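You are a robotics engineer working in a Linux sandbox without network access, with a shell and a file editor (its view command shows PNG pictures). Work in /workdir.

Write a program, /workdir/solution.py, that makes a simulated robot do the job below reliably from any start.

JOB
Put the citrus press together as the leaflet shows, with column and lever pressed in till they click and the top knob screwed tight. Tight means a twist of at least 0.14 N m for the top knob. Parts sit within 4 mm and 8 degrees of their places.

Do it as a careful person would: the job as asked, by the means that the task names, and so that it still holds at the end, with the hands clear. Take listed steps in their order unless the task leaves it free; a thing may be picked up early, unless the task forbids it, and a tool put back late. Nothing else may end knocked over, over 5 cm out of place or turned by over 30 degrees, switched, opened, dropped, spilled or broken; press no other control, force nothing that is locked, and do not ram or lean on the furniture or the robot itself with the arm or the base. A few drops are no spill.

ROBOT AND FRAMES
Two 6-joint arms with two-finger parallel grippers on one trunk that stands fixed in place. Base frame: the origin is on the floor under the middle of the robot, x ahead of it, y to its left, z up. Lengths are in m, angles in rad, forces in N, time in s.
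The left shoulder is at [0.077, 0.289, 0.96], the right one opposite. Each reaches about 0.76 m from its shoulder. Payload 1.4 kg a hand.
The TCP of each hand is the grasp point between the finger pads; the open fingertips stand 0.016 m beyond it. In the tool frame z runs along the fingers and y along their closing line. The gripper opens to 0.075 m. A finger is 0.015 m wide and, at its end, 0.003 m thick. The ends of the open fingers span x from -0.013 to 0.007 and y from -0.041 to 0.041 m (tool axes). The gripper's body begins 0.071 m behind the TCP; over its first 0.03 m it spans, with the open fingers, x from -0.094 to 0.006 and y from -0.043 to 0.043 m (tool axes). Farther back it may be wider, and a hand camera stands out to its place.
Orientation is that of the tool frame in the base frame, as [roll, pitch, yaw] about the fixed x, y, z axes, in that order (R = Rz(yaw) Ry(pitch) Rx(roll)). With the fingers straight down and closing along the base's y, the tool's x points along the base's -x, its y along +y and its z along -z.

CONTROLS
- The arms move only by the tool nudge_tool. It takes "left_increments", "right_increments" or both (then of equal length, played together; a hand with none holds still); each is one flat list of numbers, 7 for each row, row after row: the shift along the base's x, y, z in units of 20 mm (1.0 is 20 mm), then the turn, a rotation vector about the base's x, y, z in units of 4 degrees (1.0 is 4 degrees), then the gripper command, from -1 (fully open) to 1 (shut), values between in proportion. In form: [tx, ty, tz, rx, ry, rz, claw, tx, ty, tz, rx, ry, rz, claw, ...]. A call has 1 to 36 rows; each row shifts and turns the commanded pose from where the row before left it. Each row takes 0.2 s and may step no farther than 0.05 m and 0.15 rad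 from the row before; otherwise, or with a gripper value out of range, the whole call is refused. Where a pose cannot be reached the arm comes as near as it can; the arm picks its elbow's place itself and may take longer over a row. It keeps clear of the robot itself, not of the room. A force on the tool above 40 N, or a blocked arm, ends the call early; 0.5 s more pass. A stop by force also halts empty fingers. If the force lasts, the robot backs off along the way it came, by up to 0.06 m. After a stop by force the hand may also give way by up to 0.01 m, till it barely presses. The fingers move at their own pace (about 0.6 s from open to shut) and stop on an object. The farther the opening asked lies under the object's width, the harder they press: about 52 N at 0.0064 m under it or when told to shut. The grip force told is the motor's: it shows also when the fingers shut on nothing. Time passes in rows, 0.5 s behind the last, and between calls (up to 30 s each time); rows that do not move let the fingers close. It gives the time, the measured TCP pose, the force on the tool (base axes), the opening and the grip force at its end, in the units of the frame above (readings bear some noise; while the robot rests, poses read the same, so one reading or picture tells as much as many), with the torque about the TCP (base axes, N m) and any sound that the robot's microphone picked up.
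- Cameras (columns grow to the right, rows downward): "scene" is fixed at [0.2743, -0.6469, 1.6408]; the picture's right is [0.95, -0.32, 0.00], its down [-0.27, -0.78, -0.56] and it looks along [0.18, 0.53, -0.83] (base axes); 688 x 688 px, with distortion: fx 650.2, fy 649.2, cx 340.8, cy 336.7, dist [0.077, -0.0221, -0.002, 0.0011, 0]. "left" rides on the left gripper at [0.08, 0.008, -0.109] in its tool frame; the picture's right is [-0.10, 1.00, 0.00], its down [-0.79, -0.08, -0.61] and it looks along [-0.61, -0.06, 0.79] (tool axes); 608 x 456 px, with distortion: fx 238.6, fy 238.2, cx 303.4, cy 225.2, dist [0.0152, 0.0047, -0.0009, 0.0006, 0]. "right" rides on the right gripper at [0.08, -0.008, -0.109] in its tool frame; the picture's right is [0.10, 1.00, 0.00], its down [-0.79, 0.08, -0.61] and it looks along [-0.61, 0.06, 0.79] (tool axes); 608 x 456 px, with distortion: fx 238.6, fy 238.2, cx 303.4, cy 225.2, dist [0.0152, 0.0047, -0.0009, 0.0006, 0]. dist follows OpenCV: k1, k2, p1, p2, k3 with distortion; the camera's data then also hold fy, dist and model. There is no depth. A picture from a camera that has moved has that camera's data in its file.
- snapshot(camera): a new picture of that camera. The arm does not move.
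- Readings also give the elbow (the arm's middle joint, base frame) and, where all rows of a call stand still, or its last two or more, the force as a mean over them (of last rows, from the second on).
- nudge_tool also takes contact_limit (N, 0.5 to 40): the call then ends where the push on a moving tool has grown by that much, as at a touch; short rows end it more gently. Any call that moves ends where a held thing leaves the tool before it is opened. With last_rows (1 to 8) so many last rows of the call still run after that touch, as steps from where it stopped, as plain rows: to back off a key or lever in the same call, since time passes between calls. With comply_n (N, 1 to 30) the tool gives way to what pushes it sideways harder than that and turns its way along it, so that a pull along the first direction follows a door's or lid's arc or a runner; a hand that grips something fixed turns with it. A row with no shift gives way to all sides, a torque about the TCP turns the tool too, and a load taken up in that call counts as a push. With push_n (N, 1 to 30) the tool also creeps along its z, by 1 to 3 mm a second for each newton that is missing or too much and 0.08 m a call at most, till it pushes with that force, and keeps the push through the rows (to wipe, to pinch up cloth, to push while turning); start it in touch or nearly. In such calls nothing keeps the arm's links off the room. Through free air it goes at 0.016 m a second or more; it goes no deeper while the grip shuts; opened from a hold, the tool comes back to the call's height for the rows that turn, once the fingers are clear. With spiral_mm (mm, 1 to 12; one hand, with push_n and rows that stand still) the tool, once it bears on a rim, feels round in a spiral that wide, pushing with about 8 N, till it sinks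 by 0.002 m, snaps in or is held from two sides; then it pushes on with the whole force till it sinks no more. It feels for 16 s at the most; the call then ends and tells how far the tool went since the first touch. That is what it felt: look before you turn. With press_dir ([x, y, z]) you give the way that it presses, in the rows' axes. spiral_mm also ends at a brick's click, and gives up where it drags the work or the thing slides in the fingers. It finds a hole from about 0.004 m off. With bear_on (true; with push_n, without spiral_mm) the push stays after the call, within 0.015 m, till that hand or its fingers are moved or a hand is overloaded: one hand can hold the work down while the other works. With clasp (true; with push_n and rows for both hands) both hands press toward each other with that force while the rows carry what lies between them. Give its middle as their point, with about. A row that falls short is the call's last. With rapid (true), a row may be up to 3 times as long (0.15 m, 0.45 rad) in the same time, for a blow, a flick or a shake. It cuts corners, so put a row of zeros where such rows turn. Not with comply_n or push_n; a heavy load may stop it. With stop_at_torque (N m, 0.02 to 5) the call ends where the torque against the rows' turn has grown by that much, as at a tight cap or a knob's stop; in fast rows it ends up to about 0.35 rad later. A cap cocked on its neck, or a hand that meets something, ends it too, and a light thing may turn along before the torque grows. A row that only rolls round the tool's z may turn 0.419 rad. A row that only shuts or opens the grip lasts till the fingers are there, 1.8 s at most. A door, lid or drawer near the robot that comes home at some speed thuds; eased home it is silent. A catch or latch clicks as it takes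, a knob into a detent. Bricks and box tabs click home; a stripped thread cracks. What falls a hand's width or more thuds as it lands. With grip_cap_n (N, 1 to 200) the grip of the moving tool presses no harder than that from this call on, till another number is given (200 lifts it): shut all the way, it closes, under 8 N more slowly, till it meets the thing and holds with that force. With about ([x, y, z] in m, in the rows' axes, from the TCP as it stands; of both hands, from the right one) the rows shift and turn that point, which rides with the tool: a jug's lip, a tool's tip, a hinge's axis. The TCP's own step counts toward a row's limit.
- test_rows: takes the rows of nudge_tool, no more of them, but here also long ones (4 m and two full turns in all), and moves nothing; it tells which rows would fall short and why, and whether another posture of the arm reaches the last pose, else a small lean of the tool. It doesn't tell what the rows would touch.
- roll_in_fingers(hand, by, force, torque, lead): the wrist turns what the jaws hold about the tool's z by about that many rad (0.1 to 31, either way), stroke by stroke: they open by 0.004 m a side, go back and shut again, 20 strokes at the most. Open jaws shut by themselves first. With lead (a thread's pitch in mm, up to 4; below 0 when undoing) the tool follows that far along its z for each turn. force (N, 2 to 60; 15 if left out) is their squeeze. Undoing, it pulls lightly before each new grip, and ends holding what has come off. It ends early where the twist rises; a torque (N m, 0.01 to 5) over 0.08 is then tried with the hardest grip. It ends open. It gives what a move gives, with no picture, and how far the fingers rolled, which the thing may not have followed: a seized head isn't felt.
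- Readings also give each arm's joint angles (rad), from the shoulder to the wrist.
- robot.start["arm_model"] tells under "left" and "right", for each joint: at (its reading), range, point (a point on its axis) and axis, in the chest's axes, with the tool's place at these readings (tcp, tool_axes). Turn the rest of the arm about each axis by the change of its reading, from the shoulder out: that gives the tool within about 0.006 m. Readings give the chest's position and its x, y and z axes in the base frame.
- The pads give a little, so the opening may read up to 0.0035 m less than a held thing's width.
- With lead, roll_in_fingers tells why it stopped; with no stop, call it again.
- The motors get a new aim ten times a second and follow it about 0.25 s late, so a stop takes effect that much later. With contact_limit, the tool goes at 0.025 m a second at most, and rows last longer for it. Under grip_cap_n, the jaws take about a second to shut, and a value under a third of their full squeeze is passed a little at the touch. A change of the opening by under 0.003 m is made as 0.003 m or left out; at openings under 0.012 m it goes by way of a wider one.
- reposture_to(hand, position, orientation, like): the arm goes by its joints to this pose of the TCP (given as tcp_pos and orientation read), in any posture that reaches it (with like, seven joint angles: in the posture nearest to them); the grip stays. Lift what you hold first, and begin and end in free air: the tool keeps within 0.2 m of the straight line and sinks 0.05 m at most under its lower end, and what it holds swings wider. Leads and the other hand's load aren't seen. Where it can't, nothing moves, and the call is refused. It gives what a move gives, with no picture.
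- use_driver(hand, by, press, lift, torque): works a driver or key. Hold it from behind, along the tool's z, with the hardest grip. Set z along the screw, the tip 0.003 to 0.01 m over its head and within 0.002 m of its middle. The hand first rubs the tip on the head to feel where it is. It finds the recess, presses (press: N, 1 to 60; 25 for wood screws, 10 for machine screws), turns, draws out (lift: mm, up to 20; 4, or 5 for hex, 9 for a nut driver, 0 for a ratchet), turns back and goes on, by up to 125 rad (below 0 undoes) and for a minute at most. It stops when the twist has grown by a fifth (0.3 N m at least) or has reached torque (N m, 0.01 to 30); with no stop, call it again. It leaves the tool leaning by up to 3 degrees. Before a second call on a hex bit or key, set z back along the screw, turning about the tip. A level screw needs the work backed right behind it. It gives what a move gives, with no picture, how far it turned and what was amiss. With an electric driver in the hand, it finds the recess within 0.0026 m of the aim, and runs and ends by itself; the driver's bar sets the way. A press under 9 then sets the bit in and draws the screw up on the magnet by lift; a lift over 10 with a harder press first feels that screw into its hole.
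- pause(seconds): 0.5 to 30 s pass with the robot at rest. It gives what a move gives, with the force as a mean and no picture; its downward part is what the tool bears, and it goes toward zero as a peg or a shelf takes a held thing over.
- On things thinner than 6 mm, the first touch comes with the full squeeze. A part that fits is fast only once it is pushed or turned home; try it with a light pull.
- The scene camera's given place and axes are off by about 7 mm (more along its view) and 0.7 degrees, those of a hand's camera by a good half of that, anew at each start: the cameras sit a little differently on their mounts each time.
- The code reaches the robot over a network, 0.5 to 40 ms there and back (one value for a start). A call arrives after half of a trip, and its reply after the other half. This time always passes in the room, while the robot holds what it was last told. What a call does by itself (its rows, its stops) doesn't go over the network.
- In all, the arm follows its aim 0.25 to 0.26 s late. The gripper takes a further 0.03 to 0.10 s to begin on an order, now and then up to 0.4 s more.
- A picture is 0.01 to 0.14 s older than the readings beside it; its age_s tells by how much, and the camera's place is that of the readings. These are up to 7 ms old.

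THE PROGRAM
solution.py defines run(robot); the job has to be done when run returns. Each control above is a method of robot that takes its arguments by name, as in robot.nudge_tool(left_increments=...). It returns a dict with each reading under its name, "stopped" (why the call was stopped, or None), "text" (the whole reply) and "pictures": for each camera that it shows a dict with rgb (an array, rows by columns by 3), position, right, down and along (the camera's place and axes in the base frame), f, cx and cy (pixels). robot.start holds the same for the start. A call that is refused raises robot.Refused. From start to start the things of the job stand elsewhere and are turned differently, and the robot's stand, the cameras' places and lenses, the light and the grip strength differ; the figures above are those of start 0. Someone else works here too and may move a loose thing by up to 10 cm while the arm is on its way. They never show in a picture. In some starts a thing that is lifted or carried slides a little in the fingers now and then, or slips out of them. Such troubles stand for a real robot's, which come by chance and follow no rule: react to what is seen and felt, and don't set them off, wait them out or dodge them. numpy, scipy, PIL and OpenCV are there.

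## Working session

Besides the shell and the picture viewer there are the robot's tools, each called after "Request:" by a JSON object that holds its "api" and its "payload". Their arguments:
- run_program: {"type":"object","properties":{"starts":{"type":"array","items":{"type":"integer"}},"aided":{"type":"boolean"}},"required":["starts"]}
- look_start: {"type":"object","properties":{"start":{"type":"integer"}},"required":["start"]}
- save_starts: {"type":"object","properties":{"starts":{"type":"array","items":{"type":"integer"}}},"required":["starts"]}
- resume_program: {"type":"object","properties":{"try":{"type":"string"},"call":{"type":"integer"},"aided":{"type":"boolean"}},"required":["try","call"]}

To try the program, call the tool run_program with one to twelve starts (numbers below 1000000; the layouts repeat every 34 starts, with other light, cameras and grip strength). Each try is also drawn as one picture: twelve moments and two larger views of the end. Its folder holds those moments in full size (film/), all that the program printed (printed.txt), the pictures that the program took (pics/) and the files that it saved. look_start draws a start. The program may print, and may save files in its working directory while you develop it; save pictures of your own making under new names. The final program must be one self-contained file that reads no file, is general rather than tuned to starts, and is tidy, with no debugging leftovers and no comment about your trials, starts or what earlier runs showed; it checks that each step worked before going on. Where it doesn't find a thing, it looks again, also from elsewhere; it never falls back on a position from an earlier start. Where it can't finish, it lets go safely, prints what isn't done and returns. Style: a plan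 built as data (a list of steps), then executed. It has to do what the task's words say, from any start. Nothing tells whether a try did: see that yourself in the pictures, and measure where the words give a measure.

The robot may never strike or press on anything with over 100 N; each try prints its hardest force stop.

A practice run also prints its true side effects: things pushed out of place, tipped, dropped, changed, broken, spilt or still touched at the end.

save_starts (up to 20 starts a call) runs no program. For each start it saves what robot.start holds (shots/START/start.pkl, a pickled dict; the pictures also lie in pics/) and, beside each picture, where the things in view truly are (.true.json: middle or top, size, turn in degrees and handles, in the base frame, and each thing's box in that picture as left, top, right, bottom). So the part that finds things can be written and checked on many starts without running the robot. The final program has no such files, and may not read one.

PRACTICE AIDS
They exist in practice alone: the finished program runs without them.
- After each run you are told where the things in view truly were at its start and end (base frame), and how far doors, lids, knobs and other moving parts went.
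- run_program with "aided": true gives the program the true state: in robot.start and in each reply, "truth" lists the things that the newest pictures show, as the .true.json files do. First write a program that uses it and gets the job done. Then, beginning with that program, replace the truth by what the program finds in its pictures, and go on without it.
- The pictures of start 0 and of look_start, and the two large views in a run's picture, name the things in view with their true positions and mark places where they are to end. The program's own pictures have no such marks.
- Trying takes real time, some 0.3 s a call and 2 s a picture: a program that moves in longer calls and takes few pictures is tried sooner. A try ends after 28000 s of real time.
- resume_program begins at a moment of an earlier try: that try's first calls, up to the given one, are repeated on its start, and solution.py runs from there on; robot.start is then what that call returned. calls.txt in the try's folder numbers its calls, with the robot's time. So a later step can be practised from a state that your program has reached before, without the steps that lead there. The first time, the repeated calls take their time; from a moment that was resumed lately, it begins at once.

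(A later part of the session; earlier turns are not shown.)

```bash
cd /workdir; cat src/d_arm.py src/f_belief.py
```

```text
# ---------------------------------------------------------------- the arms' geometry

SHOULDER = {"left": np.array([0.06, 0.3, 0.96]), "right": np.array([0.06, -0.3, 0.96])}
UPPER_ARM, FOREARM, FOREARM_BEND, WRIST = 0.264, np.hypot(0.245, 0.06), np.arctan2(0.245, 0.06), 0.074
FLANGE = np.array([0.044, 0.0, 0.1663])
JOINT_LOW = np.array([-2.0, -1.2, 0.46, -1.536, -1.536, -2.059])
JOINT_HIGH = np.array([2.0, 2.059, 3.054, 1.536, 1.536, 2.059])
LENS = np.array([0.08, 0.0, -0.109])
FULL_OPEN = 0.075
STRETCHED = 0.8


def turning(axis, angle):
    c, s = np.cos(angle), np.sin(angle)
    out = np.zeros(np.shape(angle) + (3, 3))
    i, j = (axis + 1) % 3, (axis + 2) % 3
    out[..., axis, axis], out[..., i, i], out[..., j, j], out[..., j, i], out[..., i, j] = 1, c, c, s, -s
    return out


def skeleton(hand, q):
    """For joint angles of any batch shape: the places of shoulder, elbow and wrist joints, two link axes and the tool."""
    q = np.moveaxis(np.asarray(q, float), -1, 0)
    swing = turning(2, q[0])
    fore = q[1] + q[2] - np.pi / 2
    pitched = swing @ turning(1, fore + q[3])

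    def leaning(angle):
        return swing[..., 0] * np.sin(angle)[..., None] + UP * np.cos(angle)[..., None]

    shoulder = SHOULDER[hand] + 0.02 * swing[..., 0]
    elbow = shoulder + UPPER_ARM * leaning(q[1])
    wrist = elbow + FOREARM * leaning(fore + FOREARM_BEND)
    knuckle = wrist + WRIST * pitched[..., 0]
    tool = np.zeros(q.shape[1:] + (4, 4))
    tool[..., :3, :3] = pitched @ turning(2, q[4]) @ turning(0, q[5]) @ turning(1, np.pi / 2)
    tool[..., :3, 3], tool[..., 3, 3] = knuckle + tool[..., :3, :3] @ FLANGE, 1
    return shoulder, elbow, wrist, knuckle, leaning(fore), pitched[..., 2], tool


def forward(hand, q):
    return skeleton(hand, q)[-1]


def backward(hand, tool):
    """The joint angles for tool poses of any batch shape; NaN where the arm is too short."""
    axes = tool[..., :3, :3]
    x, y, z = np.moveaxis(tool[..., :3, 3] - axes @ FLANGE - SHOULDER[hand], -1, 0)
    swing = np.arctan2(y, x)
    local = turning(2, -swing) @ axes
    yaw = np.arcsin(np.clip(local[..., 1, 2], -1, 1))
    pitch = np.arctan2(-local[..., 2, 2], local[..., 0, 2])
    roll = np.arctan2(local[..., 1, 0], local[..., 1, 1])
    out, up = np.hypot(x, y) - 0.02 - WRIST * np.cos(pitch), z + WRIST * np.sin(pitch)
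    cosine = (out * out + up * up - UPPER_ARM ** 2 - FOREARM ** 2) / (2 * UPPER_ARM * FOREARM)
    bend = np.arccos(np.where(abs(cosine) <= 1, cosine, np.nan))
    lift = np.arctan2(out, up) - np.arctan2(FOREARM * np.sin(bend), UPPER_ARM + FOREARM * np.cos(bend))
    elbow = bend - FOREARM_BEND + np.pi / 2
    return np.stack([swing, lift, elbow, wrap(pitch - lift - elbow + np.pi / 2), yaw, roll], -1)


def leeway(q):
    """How far the tightest joint is from its stop; negative where the pose can't be taken."""
    return np.nan_to_num(np.minimum(q - JOINT_LOW, JOINT_HIGH - q).min(-1), nan=-1.0)


def jacobian(hand, q):
    tools = forward(hand, q + np.vstack([np.zeros(6), np.eye(6) * 1e-5]))
    return np.array([twist_between(tools[0], T) for T in tools[1:]]).T / 1e-5


def aimed(azimuth, tilt):
    """Tool axes with the fingers down, leaning out by the tilt toward the azimuth; the camera is on the near side."""
    return turning(2, azimuth) @ turning(1, -np.asarray(tilt)) * [-1, 1, -1]


def placed(tool, points):
    """Points given in the tool frame, for tool poses of any batch shape."""
    return points @ np.swapaxes(tool[..., :3, :3], -1, -2) + tool[..., None, :3, 3]


def link_balls(hand, q):
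    """Balls that cover the links from the shoulder to the gripper's motor: centres and radii."""
    shoulder, elbow, wrist, knuckle, fore, yaw_axis, tool = skeleton(hand, q)
    crook = elbow + 0.055 * fore
    balls = [(shoulder + (elbow - shoulder) * u, 0.045) for u in np.linspace(0, 1, 7)]
    balls += [(crook + (wrist - crook) * u, 0.04) for u in np.linspace(0, 1, 7)]
    balls += [(knuckle + yaw_axis * d, 0.039) for d in (0.0, 0.035, 0.07)] + [((wrist + knuckle) / 2 + yaw_axis * 0.035, 0.042)]
    balls += [(knuckle + tool[..., :3, 2] * d, 0.037) for d in (0.025, 0.05)]
    return np.stack([c for c, _ in balls], -2), np.array([r for _, r in balls])


def holding_torques(hand, q, load):
    """What gravity asks of the joints, with a load in kg at the fingers."""
    shoulder, elbow, wrist, knuckle, _, yaw_axis, tool = skeleton(hand, q)
    pitch_axis = turning(2, q[..., 0])[..., 1]
    masses = [(1.3, (shoulder + elbow) / 2), (1.0, (elbow + wrist) / 2), (0.5, (wrist + knuckle) / 2),
              (0.9, knuckle + 0.056 * tool[..., :3, 2]), (load, tool[..., :3, 3])]
    torques = [sum(m * (np.cross(at - joint, -9.81 * UP) * axis).sum(-1) for m, at in masses[i:]) for i, (joint, axis)
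               in enumerate([(shoulder, pitch_axis), (elbow, pitch_axis), (wrist, pitch_axis), (knuckle, yaw_axis)])]
    return np.stack([0 * torques[0], *torques, 0 * torques[0]], -1)


def nominal_mount(hand):
    side = 1 if hand == "left" else -1
    along = unit(np.array([-0.6093, -0.0598 * side, 0.7907]))
    down = unit(np.cross(along, (-0.0976 * side, 0.9952, 0)))
    return pose(LENS + (0, 0.008 * side, 0), np.c_[np.cross(down, along), down, along])


def finger_outline(z):
    """At a depth along the fingers (mm): the rear edge's x, and how far the inner and outer faces stand off."""
    depths = (-67, -49, -42, -30, -11, 16)
    return (np.interp(z, depths, values) for values in
            ((-93, -93, -70, -49, -27.6, -5.4), (5.2, 4.2, 3.5, 2.3, 0.5, 0), (25, 24, 20.4, 15.3, 7.3, 2.6)))


def finger_points(depths):
    points = []
    for z in depths:
        rear, inner, outer = finger_outline(z)
        for u in np.linspace(0, 1, 4 if z > 8 else 6 if z > -8 else 8):
            points += [(6.8 + u * (rear - 6.8), y, z) for y in (inner, outer + u * (inner + 2.6 - outer))]
    return np.array(points) * MM


@lru_cache(None)
def gripper_balls(opening, fine):
    """Points on the fingers, the gripper's body, its slides and its camera in the tool frame, and a radius for each."""
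    finger = finger_points((16, 12.5, 9, 5, 1, -3, -8, -13, -19, -26, -34, -42, -49, -60) if fine else (16, 2, -25, -49))
    finger = (finger if fine else finger[np.r_[0:2, 6:10, 18:22, 34:38, 50:52]]) + (0, opening / 2, 0)
    wide = max(0.043, opening / 2 + 0.025)
    body = [(x, y, -0.071) for x in np.linspace(-0.094, 0.006, 11 if fine else 3) for y in np.linspace(-0.043, 0.043, 11 if fine else 7)]
    body += [(x, y, z) for x in (-0.094, -0.044, 0.006) for y in (-wide, -0.02, 0, 0.02, wide) for z in (-0.075, -0.101)[:1 + fine]]
    body += [(x, y, -0.062) for x in (-0.094, -0.079, -0.009, 0.006) for y in np.linspace(-0.5, 0.5, 9 * fine) * opening]
    mount = nominal_mount("left")
    camera = carry(mount, list(itertools.product((-0.011, 0.011), (-0.011, 0.011), (-0.025, -0.003))))
    camera = np.vstack([camera, camera * (1, -1, 1)])
    bar = [(x, 0, -0.124) for x in np.linspace(0, 0.085, 7)]
    points = np.vstack([finger, finger * (1, -1, 1), body, camera, bar])
    return points, np.r_[np.zeros(len(points) - 23), np.full(16, 0.003), np.full(7, 0.009)]


# ---------------------------------------------------------------- what the robot believes

class ArmModel:
    """Where the tool truly is for given joint readings: joint offsets, sag, and offsets of shoulder and tool."""

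    OFFSET, SAG, FOOT, TOOL, WANDER = (slice(6 * k, 6 * k + 6) for k in range(5))
    EXPECTED = np.r_[np.zeros(6), 0, 0.001, 0.0006, 0.007, 0.007, 0, np.zeros(18)]
    DOUBT = np.r_[np.array([1, 1.2, 1.2, 3, 2.5, 3]) * DEG, 1e-6, 0.001, 0.001, 0.003, 0.004, 1e-6,
                  np.array([7, 7, 7]) * MM, np.array([0.5, 0.5, 0.5]) * DEG,
                  np.array([1, 1, 1]) * MM, np.array([0.25, 0.25, 0.25]) * DEG,
                  np.array([0.6, 0.6, 0.6]) * MM, np.array([0.16, 0.16, 0.16]) * DEG]

    def __init__(self, hand):
        self.hand, self.errors, self.q = hand, self.EXPECTED.copy(), None
        self.mass = self.load = 0.0
        self.wobble = 0.5

    def ends(self):
        foot = shift(*SHOULDER[self.hand])
        return nudged(foot, self.errors[self.FOOT]) @ inv(foot), nudged(np.eye(4), self.errors[self.TOOL] + self.errors[self.WANDER])

    def bent(self, q):
        return self.errors[self.OFFSET] + self.errors[self.SAG] * holding_torques(self.hand, q, self.load)

    def tool(self, q):
        foot, tip = self.ends()
        return foot @ forward(self.hand, q + self.bent(q)) @ tip

    def joints(self, tool):
        foot, tip = self.ends()
        q = backward(self.hand, inv(foot) @ tool @ inv(tip))
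        return q - self.bent(q - self.errors[self.OFFSET])

    def drawn_in(self, tool, most=0.005):
        """The tool pose, or one a little nearer if the arm is too short for it."""
        inward = unit((SHOULDER[self.hand] - tool[:3, 3]) * (1, 1, 0))
        tools = np.array([shift(*inward * way) @ tool for way in np.linspace(0, most, 6)])
        return tools[np.argmax(np.r_[self.joints(tools[:-1])[:, 2] > JOINT_LOW[2] + 0.02, True])]

    def slopes(self):
        """How the tool's twist depends on the errors, in the present posture."""
        tool, joints = self.tool(self.q), jacobian(self.hand, self.q + self.bent(self.q))
        axes = np.kron(np.eye(2), tool[:3, :3])
        return np.hstack([joints, joints * holding_torques(self.hand, self.q, self.load),
                          lever_arm(tool[:3, 3] - SHOULDER[self.hand]), axes, axes])


def resting_doubt(name, place, turn):
    """The doubt of a thing that lies on the table; the lever rocks on its thick end."""
    return spread_of((place, place, 1.0), (2, 2, turn)) if name == "lever" else spread_of((place, place, 0.15), (0.1, 0.1, turn))


class Belief:
    """One Kalman filter over the arms' errors and the poses of cameras and parts, each relative to what carries it."""

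    def __init__(self):
        self.arms = {hand: ArmModel(hand) for hand in HANDS}
        self.index = {hand: slice(30 * k, 30 * k + 30) for k, hand in enumerate(HANDS)}
        names = ["left camera", "right camera", "scene camera", *PARTS]
        self.index.update({name: slice(60 + 6 * k, 66 + 6 * k) for k, name in enumerate(names)})
        self.doubt = np.diag(np.r_[ArmModel.DOUBT, ArmModel.DOUBT, np.ones(6 * len(names))] ** 2)
        self.local, self.carrier = {}, {}

    def put(self, name, local, doubt, carrier=None):
        at = self.index[name]
        self.doubt[at], self.doubt[:, at] = 0, 0
        self.doubt[at, at] = doubt
        self.local[name], self.carrier[name] = local, carrier

    def forget(self, name):
        self.local.pop(name, None)
        self.carrier.pop(name, None)

    def loosen(self, name, doubt):
        """Admit that the thing may have shifted; the doubt is given in the base's axes."""
        axes = np.kron(np.eye(2), self.pose(self.carrier[name])[:3, :3])
        self.doubt[self.index[name], self.index[name]] += axes.T @ doubt @ axes

    def unsettle(self, hand, doubt):
        """Admit that the tool may be farther off its readings in this posture than it is on the whole."""
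        at = np.arange(len(self.doubt))[self.index[hand]][ArmModel.WANDER]
        self.doubt[np.ix_(at, at)] += doubt

    def parts(self, carrier="any"):
        return [name for name in self.local if name in PARTS and carrier in ("any", self.carrier[name])]

    def pose(self, name):
        if name is None:
            return np.eye(4)
        if name in HANDS:
            return self.arms[name].tool(self.arms[name].q)
        return self.pose(self.carrier[name]) @ self.local[name]

    def on_table(self, name):
        return self.carrier[name] is None and carry(self.pose(name), PARTS[name].hull)[:, 2].min() < TABLE_TOP + 0.008

    def slopes(self, name, point):
        """How the twist of the thing about the point depends on the filter's state."""
        out = np.zeros((6, len(self.doubt)))
        while name is not None:
            own = (self.arms[name].slopes() if name in HANDS else
                   np.kron(np.eye(2), self.pose(self.carrier[name])[:3, :3]))
            out[:, self.index[name]] = lever_arm(point - self.pose(name)[:3, 3]) @ own
            name = self.carrier.get(name)
        return out

    def between(self, name, other, point=None):
        """Slopes and doubt of the thing's twist as seen from the other."""
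        point = self.pose(name)[:3, 3] if point is None else point
        slopes = self.slopes(name, point) - self.slopes(other, point)
        return slopes, slopes @ self.doubt @ slopes.T + spread_of(0.01, 0.002)

    def hand_over(self, name, carrier):
        """From now on the thing rides on the carrier (None: the table)."""
        slopes, _ = self.between(name, carrier)
        change = np.eye(len(self.doubt))
        change[self.index[name]] = np.kron(np.eye(2), self.pose(carrier)[:3, :3].T) @ slopes
        self.doubt = change @ self.doubt @ change.T
        self.local[name], self.carrier[name] = inv(self.pose(carrier)) @ self.pose(name), carrier

    def moved(self, hand, q):
        arm = self.arms[hand]
        kept = 1.0 if arm.q is None else np.exp(-np.linalg.norm(q - arm.q) / 1.2)
        at = np.arange(len(self.doubt))[self.index[hand]][arm.WANDER]
        self.doubt[at] *= kept
        self.doubt[:, at] *= kept
        self.doubt[at, at] += (1 - kept ** 2) * (arm.DOUBT[arm.WANDER] * np.interp(q[2], (0.55, 1.0), (2, 1))) ** 2
        arm.errors[arm.WANDER] *= kept
        arm.q = q

    def learn(self, slopes, doubt, twist, left):
        """Take in that a twist of the given doubt has turned out as told, with so much doubt left."""
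        gain = self.doubt @ slopes.T @ np.linalg.inv(doubt)
        self.doubt = self.doubt - gain @ (doubt - left) @ gain.T
        self.doubt = (self.doubt + self.doubt.T) / 2
        step = gain @ twist
        for hand, arm in self.arms.items():
            arm.errors += step[self.index[hand]]
        for name in self.local:
            self.local[name] = nudged(self.local[name], step[self.index[name]])

    def pin(self, name, other, T, noise):
        """Take in that the thing stands at T, in the base frame, to within the noise."""
        slopes, doubt = self.between(name, other)
        gain = doubt @ np.linalg.inv(doubt + noise)
        self.learn(slopes, doubt, gain @ twist_between(self.pose(name), T), doubt - gain @ doubt)

    def in_fingers(self, name, shifts, turns):
        """A doubt of a held part that is given about the TCP and in the tool's axes."""
        tool = self.pose(self.carrier[name])
        change = lever_arm(self.pose(name)[:3, 3] - tool[:3, 3]) @ np.kron(np.eye(2), tool[:3, :3])
        return change @ spread_of(shifts, turns) @ change.T

    def slid(self, name, way):
        """The doubt of a held part that may have slid so many mm between the pads."""
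        wobble = self.arms[self.carrier[name]].wobble * np.sqrt(way / 6)
        return self.in_fingers(name, (way, 0.1, way), (wobble, way / 0.6, wobble))

    def sight(self, view, name, need=0.33):
        """Fit one part in a picture and, if it is there, learn from it. It may have slid in the fingers or on the table."""
        part, camera, held = PARTS[name], view.camera + " camera", self.carrier[name] in HANDS
        view.pose = self.pose(camera)
        covers = [(PARTS[other].mesh, self.pose(other)) for other in self.parts() if other != name]
        slopes, doubt = self.between(name, camera)
        fit = Fit(view, part.mesh, self.pose(name), doubt, covers)
        own, poor = self.carrier[name] == view.camera, fit.support < 0.7 * part.crisp
        if fit.seen > 40 and (own or (poor and (held or self.on_table(name)))):
            slack = self.slid(name, 6) if held else resting_doubt(name, 9, 7)
            slid = Fit(view, part.mesh, self.pose(name), doubt + slack, covers)
            gain = -0.03 if fit.surprise > 4 else 0.07 if own else 0.1 if held else 0.18
            if slid.seen > 40 and slid.support > max(0.72 * part.crisp, fit.support + gain):
                self.loosen(name, slack)
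                fit, (slopes, doubt) = slid, self.between(name, camera)
        fit.good = fit.support > need and fit.surprise < 5.5
        if fit.good:
            self.learn(slopes, doubt, fit.twist, fit.left)
        return fit
```

```bash
cd /workdir; cat src/g_ways.py src/h_rig.py
```

```text
# ---------------------------------------------------------------- choosing grasps

PICK_RISE, PICK_GAP, DROP_GAP = 0.05, 0.014, 0.010
SHOVE, SHUT, FAR = 0.06, 0.001, 0.635
SKEWS = np.array([-48, -36, -24, -12, 12, 24, 36, 48]) * DEG


def jaw_gap(width, extra):
    return min(FULL_OPEN, width + extra)


def nearer_first(spot):
    return sorted(HANDS, key=lambda hand: np.linalg.norm(SHOULDER[hand] - spot))


def raised(T, height):
    return shift(z=height) @ T


def askew(tools, angles):
    """Tool poses turned about the upright through the middle of their pads."""
    turn, out = turning(2, angles), tools.copy()
    pads = 0.008 * tools[..., :3, 2]
    out[..., :3, :3] = turn @ tools[..., :3, :3]
    out[..., :3, 3] += pads - (turn @ pads[..., None])[..., 0]
    return out


def tightness(clearance, daring):
    return np.where(clearance > 0.002 - 0.003 * daring, 2 * np.maximum(1 - clearance / 0.014, 0) ** 2, np.inf)


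def table_cost(grasps, widths, poses, extra, daring):
    """For each grasp and each pose of a part: the cost of coming close to the table. Fingers may point no higher than level."""
    levels, back = np.unique(np.round(poses[:, 2], 5), axis=0, return_inverse=True)
    lowest = np.zeros((len(grasps), len(levels)))
    for row, (grasp, width) in enumerate(zip(grasps, widths)):
        points, radii = gripper_balls(round(jaw_gap(width, extra), 3), True)
        lowest[row] = ((levels[:, :3] @ carry(grasp, points).T - radii).min(1) + levels[:, 3]) * (levels @ grasp[:, 2] < 0.1)
    return tightness(lowest - TABLE_TOP, daring)[:, back.ravel()]


class Access:
    """What it costs one hand to go straight down to a part with each of some grasps, for each of some poses of the part.
    With skews, the hand comes turned by each of them as well, and the part is to swing into line as the fingers close.
    The more daring, the less room is asked for, at the joints' stops and round the hand."""

    def __init__(self, room, grasps, widths, poses, rise, extra, daring, spare=0.06, skews=(0.0,)):
        self.room, self.grasps, self.widths, self.extra, self.daring = room, grasps, widths, extra, daring
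        self.poses, self.skews = np.tile(poses, (len(skews), 1, 1)), np.repeat(skews, len(poses))
        self.heights = np.linspace(0, rise, 3 + int(rise / 0.04))
        self.cost = np.full((len(grasps), len(self.poses)), np.inf)
        self.stage = np.zeros(self.cost.shape, np.int8)
        self.low = table_cost(grasps, widths, self.poses, extra, daring)
        able = np.isfinite(self.low)
        for rows, columns in (part.T for part in np.array_split(np.argwhere(able), 1 + able.sum() // 10000)):
            q = self.postures(rows, columns, self.heights[[0, len(self.heights) // 2, -1]])
            room_left = leeway(q).min(1)
            awkward = 3 * np.maximum(0.35 - room_left, 0) + 0.1 * np.nan_to_num(q[:, 0, 4:] ** 2).sum(1)
            awkward += self.low[rows, columns] + 2 * abs(self.skews[columns]) + 0.7 * (self.skews[columns] != 0)
            self.cost[rows, columns] = np.where(room_left > spare - 0.05 * daring, awkward, np.inf)

    def best_column(self, row):
        return np.where(self.stage[row] == 2, self.cost[row], np.inf).argmin()

    def postures(self, rows, columns, heights):
        tools = askew(self.poses[columns] @ self.grasps[rows], self.skews[columns])
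        return self.room.arm.joints(tools[:, None] + heights[:, None, None] * np.outer(np.eye(4)[2], np.eye(4)[3]))

    def firm_up(self, rows, columns):
        """Take these entries one stage further: a rough look at the lowest pose first, then a close one along the way."""
        stages = np.where(np.isfinite(self.cost[rows, columns]), self.stage[rows, columns], 2)
        stages[(stages == 1) & (np.cumsum(stages == 1) > 40)] = 2
        for width, fine in itertools.product(np.unique(self.widths[rows]), (0, 1)):
            chosen = (self.widths[rows] == width) & (stages == fine)
            at = rows[chosen], columns[chosen]
            if chosen.any():
                q = self.postures(*at, self.heights if fine else self.heights[:1])
                price = tightness(self.room.clearance(q, jaw_gap(width, self.extra), bool(fine)).min(1), self.daring)
                self.cost[at] += np.maximum(price - self.low[at], 0) if fine else np.where(np.isinf(price), np.inf, 0)
                self.stage[at] += 1


def cheapest_grasps(price, accesses, count=1):
    """The grasps with the least total cost over the accesses, fully checked, as rows and their totals."""
    for impatience in np.linspace(0, 2, 100) ** 2:
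        costs = [access.cost + impatience * (access.stage < 2) for access in accesses]
        total = price + sum(cost.min(1) for cost in costs)
        rows = np.argsort(total)[:400]
        rows = rows[np.isfinite(total[rows])]
        columns = [cost[rows].argmin(1) for cost in costs]
        checked = np.all([access.stage[rows, at] == 2 for access, at in zip(accesses, columns)], 0)
        if checked[:count].all():
            break
        for access, at in zip(accesses, columns):
            access.firm_up(rows, at)
    return rows[checked][:count], total[rows[checked][:count]]


@dataclass
class Leg:
    """One carry. The grasp is the tool's pose in the part's frame turned by `variant`, and so is the goal."""
    hand: str
    grasp: np.ndarray
    width: float
    variant: np.ndarray
    goal: np.ndarray
    cost: float
    final: bool
    skew: float = 0.0


class Ways:
    """The ways to get one part to its seat: at once, or by way of a free spot on the table. What is `coming` will stand in
    the way by the time the part goes onto its seat."""

    def __init__(self, belief, name, seat, rise, area, held=None, shunned=(), coming=(), daring=0):
        self.belief, self.part, self.seat, self.area, self.coming = belief, PARTS[name], seat, area, coming
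        self.rise, self.held, self.lies, self.daring = rise, held, belief.pose(name), daring
        self.grasps, price, self.widths = self.part.grasps
        self.price = price + sum(0.5 * (self.widths == leg.width) * (abs(self.grasps - leg.grasp).max((1, 2)) < 0.3)
                                 for leg in shunned)
        self.in_hand = held and inv(belief.local[name] @ held.variant)

    def room(self, hand, later=False, gone=()):
        return Room(self.belief, hand, [self.part.name, *gone], coming=self.coming if later else ())

    def picks(self, later=False):
        gone = [part.name for part, _ in self.coming if later]
        return [Access(self.room(hand, later, gone), self.grasps, self.widths, self.lies @ self.part.alike, PICK_RISE, PICK_GAP,
                       self.daring - later) for hand in HANDS]

    def skewed_picks(self):
        if self.part.turns > 4 and abs(self.lies[2, 2]) > 0.9:
            return []
        return [Access(Room(self.belief, hand), self.grasps, self.widths, self.lies @ self.part.alike, PICK_RISE, FULL_OPEN,
                       self.daring, 0.02, SKEWS) for hand in HANDS]

    @cached_property
    def sources(self):
        return [] if self.held else self.picks()

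    @cached_property
    def sinks(self):
        return [Access(self.room(hand, True), self.grasps, self.widths, self.seat @ self.part.alike, self.rise, DROP_GAP,
                       self.daring) for hand in HANDS]

    def least_cost(self, accesses):
        return min((cost for access in accesses for cost in cheapest_grasps(self.price, [access])[1]), default=np.inf)

    def gets_cut_off(self):
        """Whether the part will be out of reach, or nearly, once that which is coming stands there."""
        later = self.least_cost(self.picks(True))
        return later > 2.5 and min(self.least_cost(self.sources) + 0.7, 9) < later

    def best(self, direct=True):
        """The cheapest first leg; the more roundabout ways are thought of only while there is no good one."""
        options = [lambda: direct and self.direct(), lambda: self.by_table(self.sources, self.part.rest)]
        if not self.held:
            options.append(lambda: self.by_table(self.skewed_picks(), self.part.rest))
        options += [lambda rest=rest: self.by_table(self.sources, rest) for rest in self.part.stages(self.lies)]
        legs = []
        for rank, option in enumerate(options):
            if min((leg.cost for leg in legs), default=np.inf) > 3 + rank:
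                legs += filter(None, [option()])
        return min(legs, key=lambda leg: leg.cost, default=None)

    def leg(self, source, row, goal, cost, final):
        if self.held:
            return Leg(self.held.hand, self.in_hand, self.held.width, self.held.variant, goal, cost, final)
        column = source.best_column(row)
        return Leg(source.room.arm.hand, self.grasps[row], self.widths[row], self.part.alike[column % len(self.part.alike)],
                   goal, cost, final, source.skews[column])

    def held_access(self, poses, rise, spare):
        return Access(self.room(self.held.hand), self.in_hand[None], np.array([self.held.width]), poses, rise, DROP_GAP,
                      self.daring, spare)

    def direct(self):
        if self.held:
            sink = self.held_access(self.seat @ self.part.alike, self.rise, 0.02)
            options = [(None, sink, cheapest_grasps(np.zeros(1), [sink]))]
        else:
            options = [(*ends, cheapest_grasps(self.price, ends)) for ends in zip(self.sources, self.sinks)]
        legs = [self.leg(source, row, sink.poses[sink.best_column(row)], cost, True)
                for source, sink, found in options for row, cost in zip(*found)]
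        return min(legs, key=lambda leg: leg.cost, default=None)

    def spots(self, rest, count=260):
        """Poses in which the part can rest clear of all else, each in several like variants, and a cost for each."""
        chance, room = np.random.default_rng(2), self.room("left", True)
        low, high = self.area.min(0), self.area.max(0)
        outline = carry(rest, self.part.hull[::3])
        middle = shift(*-carry(rest, self.part.balance)[:2])
        spots, costs = [], []
        for _ in range(12 * count):
            spot = shift(*chance.uniform(low, high), TABLE_TOP) @ rot_z(chance.uniform(-np.pi, np.pi)) @ middle
            points = carry(spot, outline)
            if all(cv2.pointPolygonTest(self.area, tuple(p), False) > 0 for p in points[::5, :2]):
                free = room.to_things(points)
                if free > 0.02:
                    spots.append(spot @ rest)
                    costs.append(25 * (0.05 - free))
            if len(spots) == count:
                break
        variants = self.part.alike[::max(1, self.part.turns // 12)]
        return np.reshape(spots, (-1, 1, 4, 4)) @ variants, np.array(costs)

    def by_table(self, sources, rest):
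        spots, crowding = self.spots(rest)
        if not len(spots):
            return None
        poses = spots.reshape(-1, 4, 4)

        def onward(end, later, rise, extra):
            low = table_cost(self.grasps, self.widths, spots[0], extra, self.daring).min(1)
            rows, price = cheapest_grasps(self.price + low, [end], 120)
            room = self.room(end.room.arm.hand, later)
            return end, rows, price - low[rows], Access(room, self.grasps[rows], self.widths[rows], poses, rise, extra, self.daring)

        firsts = ([(None, [0], np.zeros(1), self.held_access(raised(poses, 0.003), 0.04, 0.06))] if self.held else
                  [onward(source, False, 0.04, DROP_GAP) for source in sources])
        seconds = [onward(sink, True, PICK_RISE, PICK_GAP) for sink in self.sinks]
        sides = [[option for option in side if len(option[1])] for side in (firsts, seconds)]
        if not all(sides):
            return None
        for impatience in np.linspace(0, 2, 80) ** 2:
            tables = [np.vstack([price[:, None] + access.cost + impatience * (2 - access.stage) / 2 for _, _, price, access in side])
                      for side in sides]
            tables = [table.reshape(len(table), len(spots), -1) for table in tables]
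            total = crowding + sum(table.min((0, 2)) for table in tables)
            ranked = np.argsort(total)[:60]
            ranked = ranked[np.isfinite(total[ranked])]
            if not len(ranked):
                return None
            sure, chosen = True, []
            for side, table in zip(sides, tables):
                lines, variant = np.divmod(table[:, ranked].transpose(1, 0, 2).reshape(len(ranked), -1).argmin(1), spots.shape[1])
                columns = ranked * spots.shape[1] + variant
                for end, rows, _, access in side:
                    mine = (lines >= 0) & (lines < len(rows))
                    if mine[0]:
                        sure &= access.stage[lines[0], columns[0]] == 2
                        chosen.append((end, rows[lines[0]], poses[columns[0]]))
                    access.firm_up(lines[mine], columns[mine])
                    lines = lines - len(rows)
            if sure:
                return self.leg(*chosen[0], total[ranked[0]] + 1, False)
        return None


def best_shove(belief, name, area, chance):
    """How to push a part to where it lies freer and farther inside the area: the hand, and the tool's first and last pose."""
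    lies, others = belief.pose(name), Room(belief, "left", [name])
    points, middle, options = carry(lies, PARTS[name].hull), carry(lies, PARTS[name].balance), []
    outward = (middle - SHOULDER[nearer_first(middle)[0]]) * (1, 1, 0)
    for way in turning(2, np.arange(12) * np.pi / 6)[:, 0]:
        now, halfway, then = (others.to_things(points + way * run) for run in (0, SHOVE / 2, SHOVE))
        inward = np.diff([cv2.pointPolygonTest(area, tuple((middle + way * run)[:2]), True) for run in (0, SHOVE)])[0]
        if min(halfway, then) >= min(now, 0.005) and (np.linalg.norm(outward) < FAR or way @ unit(outward) < -0.3):
            options.append((then + 0.5 * inward + chance.uniform(0, 0.008), way))
    turn, tilt, roll, back, high = np.array(list(itertools.product(
        np.arange(-60, 61, 20) * DEG, np.array([0, 15, 30, 40, 50, 55, 60, 65]) * DEG, np.arange(-90, 91, 45) * DEG,
        (0.003, 0.008, 0.014, 0.022), (0.3, 0.5, 0.7)))).T
    for (_, way), hand in itertools.product(sorted(options, key=lambda option: -option[0])[:5], nearer_first(middle)):
        section = points[abs(np.cross(way, points - middle)[:, 2]) < 0.009]
        tips = middle + way * (((section - middle) @ way).min() - back)[:, None]
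        tips[:, 2] = TABLE_TOP + high * min(section[:, 2].max() - TABLE_TOP, 0.03)
        tools = np.tile(np.eye(4), (len(tips), 1, 1))
        tools[:, :3, :3] = aimed(np.arctan2(*(middle - SHOULDER[hand])[1::-1]) + turn, tilt) @ turning(2, roll)
        tools[:, :3, 3] = tips - 0.016 * tools[:, :3, 2]
        stations = [shift(*move) @ tools for move in (PICK_RISE * UP, 0.02 * UP, 0.006 * UP, way * SHOVE / 2, way * SHOVE)]
        q = belief.arms[hand].joints(np.stack(stations, 1))
        able = np.flatnonzero(leeway(q).min(1) > 0.06)
< truncated lines 277-308 >
...s = carry(grasp, gripper_balls(round(width, 3), True)[0])[:, 2].min()
            if price < 1.8 and tips > 0.003 and able.sum() > 2:
                able[able] = room.clearance(q[able], jaw_gap(width, PICK_GAP)) > 0.004
                runs = ndimage.label(np.r_[able, able])[0]
                run = np.flatnonzero(runs == np.bincount(runs[runs > 0], minlength=2).argmax())[:40]
                if able.sum() > 2 and len(run) > 2:
                    merit = np.log(len(run)) - 0.5 * price + 100 * min(tips, 0.006)
                    options.append((merit, Sweep(hand, grasp, width, run[-1] * pace, run[0] * pace)))
    return max(options, key=lambda option: option[0], default=(0, None))[1]


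# ---------------------------------------------------------------- moving and looking

PARKED = {"left": np.array([0.35, -0.45, 1.9, 1.4, 0, 0]), "right": np.array([-0.35, -0.45, 1.9, 1.4, 0, 0])}


class Snag(Exception):
    """Something did not go as meant; the step that meets it tries anew."""


def other_hand(hand):
    return HANDS[1 - HANDS.index(hand)]


def eased(count):
    run = np.arange(1, count + 1) / count
    return run * run * (3 - 2 * run)


class Rig:
    """The robot with its belief: moves in the true base frame, and takes pictures into the belief."""

    DRAG = np.array([2.5, 5.0, 2.0, 4.0, 4.5, 3.5]) * 1e-3
    STIFFNESS = np.array([80.0, 80.0, 70.0, 14.0, 12.0, 12.0])

    def __init__(self, robot):
        self.robot, self.belief, self.reply, self.chance = robot, Belief(), robot.start, np.random.default_rng(1)
        self.aim = {hand: self.reading(hand) for hand in HANDS}
        self.asked = {hand: FULL_OPEN for hand in HANDS}
        self.bias = {hand: np.zeros(6) for hand in HANDS}
        self.way = {hand: np.zeros(6) for hand in HANDS}
        self.adrift = {hand: False for hand in HANDS}
        self.clicks, self.missed = 0, dict.fromkeys(PARTS, 0)
        self.note(robot.start)
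        self.wanted = {hand: self.joints(hand) for hand in HANDS}
        for camera in ("scene", *HANDS):
            self.mount(View(camera, robot.start["pictures"][camera]))

    def mount(self, view):
        """Start a camera's pose off; a hand's camera is set right by the fingers that it sees."""
        name, hand = view.camera + " camera", view.camera if view.camera in HANDS else None
        local = nominal_mount(hand) if hand else view.told
        axes = np.kron(np.eye(2), local[:3, :3])
        doubt = spread_of((3, 3, 5.5), 0.35) if hand else spread_of((6, 6, 11), 0.6)
        self.belief.put(name, local, axes @ doubt @ axes.T, hand)
        if hand:
            view.pose, tool = self.belief.pose(name), self.tool(hand)
            fingers, body = gripper_meshes(hand, round(self.opening(hand) / MM))
            slopes, doubt = self.belief.between(hand, name)
            fit = Fit(view, fingers, tool, doubt, [(body, tool)])
            if fit.support > 0.4:
                self.belief.learn(slopes, doubt, fit.twist, fit.left)

    def reading(self, hand):
        return pose(self.reply[hand + "_tcp_pos"], Rotation.from_euler("xyz", self.reply[hand + "_orientation"]).as_matrix())

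    def note(self, reply):
        self.reply = reply
        self.clicks += any(word in str(reply.get("heard")) for word in ("snap", "click"))
        for hand in HANDS:
            swing, lift, _, elbow, pitch, yaw, roll = reply[hand + "_joint angles"]
            side = 1 if hand == "right" else -1
            q = np.array([side * swing, lift, elbow, pitch, side * (np.pi / 2 - yaw), side * roll])
            q += np.linalg.lstsq(jacobian(hand, q), twist_between(forward(hand, q), self.reading(hand)), rcond=0.02)[0]
            self.belief.moved(hand, q)

    def tool(self, hand):
        return self.belief.pose(hand)

    def joints(self, hand):
        return self.belief.arms[hand].q

    def opening(self, hand):
        return self.reply[hand + "_opening"]

    def twisting(self, hand):
        """The torque on the tool about the upright."""
        return self.reply[hand + "_moment"][2]

    def room(self, hand, ignore=(), alone=False):
        other = other_hand(hand)
        return Room(self.belief, hand, ignore, None if alone else arm_balls(self.belief, other, self.opening(other)))

    def play(self, hand, aims, **options):
        """Send the commanded poses as rows, slower where the arm is stretched; returns why they ended early, or None."""
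        rows, last = [], self.aim[hand]
        for aim in aims:
            step, elbows = twist_between(last, aim), np.nan_to_num(backward(hand, np.array([last, aim]))[:, 2], nan=JOINT_LOW[2])
            elbow_pace = np.interp(elbows.mean(), (0.55, STRETCHED, 1.2), (0.025, 0.07, 0.25))
            count = 1 + int(max(np.linalg.norm(step[:3]) / 0.048, np.linalg.norm(step[3:]) / 0.145, np.ptp(elbows) / elbow_pace))
            rows += [[*step[:3] / count / 0.02, *step[3:] / count / (4 * DEG), 1 - 2 * self.asked[hand] / FULL_OPEN]] * count
            last = aim
        for first in range(0, len(rows), 36):
            flat = [float(x) for row in rows[first:first + 36] for x in row]
            self.note(self.robot.nudge_tool(**{hand + "_increments": flat}, **options))
            ended = self.reply["stopped"] or next((str(value) for key, value in self.reply.items() if "out of reach" in key), None)
            if ended:
                self.anchor(hand)
                return ended
        self.aim[hand] = last
        return None

    def anchor(self, hand):
        """Rows count from the commanded pose, which an early end leaves unknown: name it anew, right where the arm is."""
        arm = self.belief.arms[hand]
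        arm.load, self.way[hand], self.bias[hand], self.wanted[hand] = arm.mass, np.zeros(6), np.zeros(6), arm.q
        aim = self.aim_for(hand, arm.q)
        try:
            self.note(self.robot.reposture_to(hand=hand, position=aim[:3, 3].tolist(), like=list(self.reply[hand + "_joint angles"]),
                                              orientation=Rotation.from_matrix(aim[:3, :3]).as_euler("xyz").tolist()))
            self.adrift[hand] = bool(self.reply["stopped"])
        except self.robot.Refused:
            self.adrift[hand] = True
        self.aim[hand] = self.reading(hand) if self.adrift[hand] else aim

    def aim_for(self, hand, q):
        """The pose to command for a posture: ahead of each joint's friction and of the load's sag."""
        weight = holding_torques(hand, q, self.belief.arms[hand].load) - holding_torques(hand, q, 0.0)
        ahead = self.way[hand] * self.DRAG + self.bias[hand] - weight / self.STIFFNESS
        return forward(hand, np.clip(q + ahead, JOINT_LOW - [0, 0, 0.12, 0, 0, 0], JOINT_HIGH))

    def follow(self, hand, postures, **options):
        """Go through joint postures; returns why that ended early, or None."""
        if leeway(np.array(postures)).min() < -0.12:
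            raise Snag("out of reach")
        aims, last = [], self.joints(hand)
        for q in postures:
            self.way[hand] = np.clip(self.way[hand] + (q - last) / 0.002, -1, 1)
            aims.append(self.aim_for(hand, q))
            self.wanted[hand] = last = q
        return self.play(hand, aims, **options)

    def travel(self, hand, goal, ignore=()):
        """Go to a joint posture by a free way."""
        if self.adrift[hand]:
            self.anchor(hand)
        path = self.room(hand, ignore).route(self.joints(hand), goal, self.opening(hand), self.chance)
        if path is None:
            raise Snag("no free way")
        postures = []
        for a, b in zip(path, path[1:]):
            tools = forward(hand, np.linspace(a, b, 9))
            length, turn = np.sum([gap(A, B) for A, B in zip(tools, tools[1:])], 0)
            count = 2 + int(max(length / 0.03, turn / 0.095, abs(b - a).max() / 0.12))
            postures += [a + (b - a) * u for u in eased(count)] + [b]
        ended = self.follow(hand, postures)
        if ended:
            raise Snag(ended)
        if goal[2] < STRETCHED:
            self.come_to_rest()

    def come_to_rest(self):
        self.note(self.robot.pause(seconds=2.5))

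    def travel_to_best(self, hand, postures, scores):
        """Go to the best of the postures that can be got to; tells whether one could."""
        for q in postures[np.argsort(-scores)[:3]]:
            try:
                self.travel(hand, q)
                return True
            except Snag:
                continue
        return False

    def park(self, hand):
        if abs(self.joints(hand) - PARKED[hand]).max() > 0.1:
            self.travel(hand, PARKED[hand])

    def slide(self, hand, goal, step=0.012, **options):
        """Go to a tool pose in a straight line; returns why it ended early, or None."""
        arm = self.belief.arms[hand]
        start, arm.load = self.tool(hand), arm.mass
        twist = twist_between(start, goal)
        count = 1 + int(max(np.linalg.norm(twist[:3]) / step, np.linalg.norm(twist[3:]) / 0.06))
        tools = np.array([nudged(start, twist * u) for u in eased(count)])
        return self.follow(hand, arm.joints(tools), **options)

    def settle(self, hand, goal, sideways=0.001, upward=0.0018, point=(0, 0, 0), tries=5):
        """Correct in free air till a point of the tool frame is where the goal puts it; tells whether it got there."""
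        wanted = self.belief.arms[hand].joints(goal)
        for attempt in range(tries + 1):
            miss = carry(goal, point) - carry(self.tool(hand), point)
            if np.linalg.norm(miss[:2]) < sideways and abs(miss[2]) < upward and gap(self.tool(hand), goal)[1] < 0.8 * DEG:
                return True
            if attempt < tries:
                self.trim(hand, 0.5 * twist_between(forward(hand, self.joints(hand)), forward(hand, self.wanted[hand])))
                if self.follow(hand, [wanted]):
                    break
        return False

    def trim(self, hand, twist):
        """Aim ahead by a twist of the tool, but for what of it would only stretch a straight arm."""
        weights = np.array([1, 1, 1, 0.3, 0.3, 0.3])
        slopes = weights[:, None] * jacobian(hand, self.joints(hand))
        bias = self.bias[hand] + np.linalg.solve(slopes.T @ slopes + 0.025 ** 2 * np.eye(6), slopes.T @ (weights * twist))
        self.bias[hand] = bias / max(1, abs(bias).max() / 0.04)

    def strain(self, hand, q):
        """How far the most strained joint gives for each newton that the tool presses down with."""
        return (abs(holding_torques(hand, q, 1 / 9.81) - holding_torques(hand, q, 0.0)) / self.STIFFNESS).max(-1)

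    def press(self, hand, goal, force, stir=0.0, rows=2):
        """Stay at the goal and bear down by straining the joints, while circling in ever wider and then narrower rounds."""
        arm, run = self.belief.arms[hand], np.arange(1, rows + 1)
        radii = stir * abs(np.sin(np.pi * run / rows)) ** 0.7
        tools = np.array([shift(r * np.cos(k), r * np.sin(k)) @ goal for k, r in zip(run, radii)])
        arm.load = arm.mass - force / 9.81
        return self.follow(hand, arm.joints(tools))

    def jab(self, hand, goal, force):
        """One short push down on the spot; a lasting strain of that size would count as a blocked arm."""
        arm, aims = self.belief.arms[hand], []
        for share in (0.5, 1, 0.5, 0):
            arm.load = arm.mass - share * force / 9.81
            aims.append(self.aim_for(hand, arm.joints(goal)))
        return self.play(hand, aims)

    def jaws(self, hand, opening, force=None):
        self.asked[hand] = opening
        self.play(hand, [self.aim[hand]], **({"grip_cap_n": force} if force else {}))

    def picture(self, camera):
        view = View(camera, self.robot.snapshot(camera=camera)["pictures"][camera])
        view.posture = self.joints(camera) if camera in HANDS else None
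        self.mask(view)
        return view

    def mask(self, view):
        view.pose = self.belief.pose(view.camera + " camera")
        pieces, centres, radii = [(TRUNK, np.eye(4))] if view.camera == "scene" else [], [], []
        for hand, arm in self.belief.arms.items():
            pieces += [(mesh, self.tool(hand)) for mesh in gripper_meshes(hand, round(self.opening(hand) / MM))]
            links, sizes = link_balls(hand, arm.q + arm.bent(arm.q))
            centres += list(links)
            radii += list(sizes * 1.1)
            if hand != view.camera:
                centres += list(carry(self.tool(hand), [(x, 0, -0.123) for x in np.linspace(0.089, 0, 9)]))
                radii += [0.021] + [0.011] * 8
        view.block(pieces, (centres, radii))

    def study(self, view, first=(), only=None):
        """Learn from each part that the picture should show, the surest first; returns the fits by name."""
        belief, camera, worth = self.belief, view.camera + " camera", {}
        for name in belief.parts() if only is None else only:
            points = carry(belief.pose(name), PARTS[name].hull)
            size = view.shows(points).sum() * (view.focal[0] * 0.008 / max(view.depth(points.mean(0)), 0.05)) ** 2
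            if size > 500 or (name in first and size > 0):
                worth[name] = size / (np.trace(belief.between(name, camera)[1][:3, :3]) + 0.002 ** 2)
        fits = {name: belief.sight(view, name) for name in sorted(worth, key=worth.get, reverse=True)}
        for name, fit in fits.items():
            self.missed[name] = 0 if fit.support > 0.6 * PARTS[name].crisp else self.missed[name] + (fit.seen > 40 and not fit.good)
        return fits

    def look(self, camera, first=()):
        """Study a new picture, and a later one if nothing in it is as expected."""
        fits = self.study(self.picture(camera), first)
        if any(fit.seen > 30 for fit in fits.values()) and not any(fit.good for fit in fits.values()):
            self.come_to_rest()
            fits = self.study(self.picture(camera), first)
        return fits

    def viewpoints(self, hand, target, distances):
        """Free postures from which the hand's camera sees the target, with the unit rays from the target to the camera."""
        room, mount = self.room(hand), self.belief.local[hand + " camera"]
        ahead = np.arctan2(*(target - SHOULDER[hand])[1::-1])
        turn, tilt, distance, aside = np.array(list(itertools.product(
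            np.arange(-100, 101, 12.5) * DEG, np.arange(-10, 91, 10) * DEG, distances, (-0.5, 0, 0.5)))).T
        tools = np.tile(np.eye(4), (len(turn), 1, 1))
        tools[:, :3, :3] = aimed(ahead + turn, tilt)
        local = carry(mount, unit(np.c_[aside, 0 * aside - 0.42, 0 * aside + 1]) * distance[:, None])
        tools[:, :3, 3] = target - np.einsum("nij,nj->ni", tools[:, :3, :3], local)
        q = room.arm.joints(tools)
        able = leeway(q) > 0.1
        able[able] = room.clearance(q[able], self.opening(hand)) > 0.028
        rays = placed(tools[able], mount[None, :3, 3])[:, 0] - target
        return q[able], rays, abs(aside[able])
```

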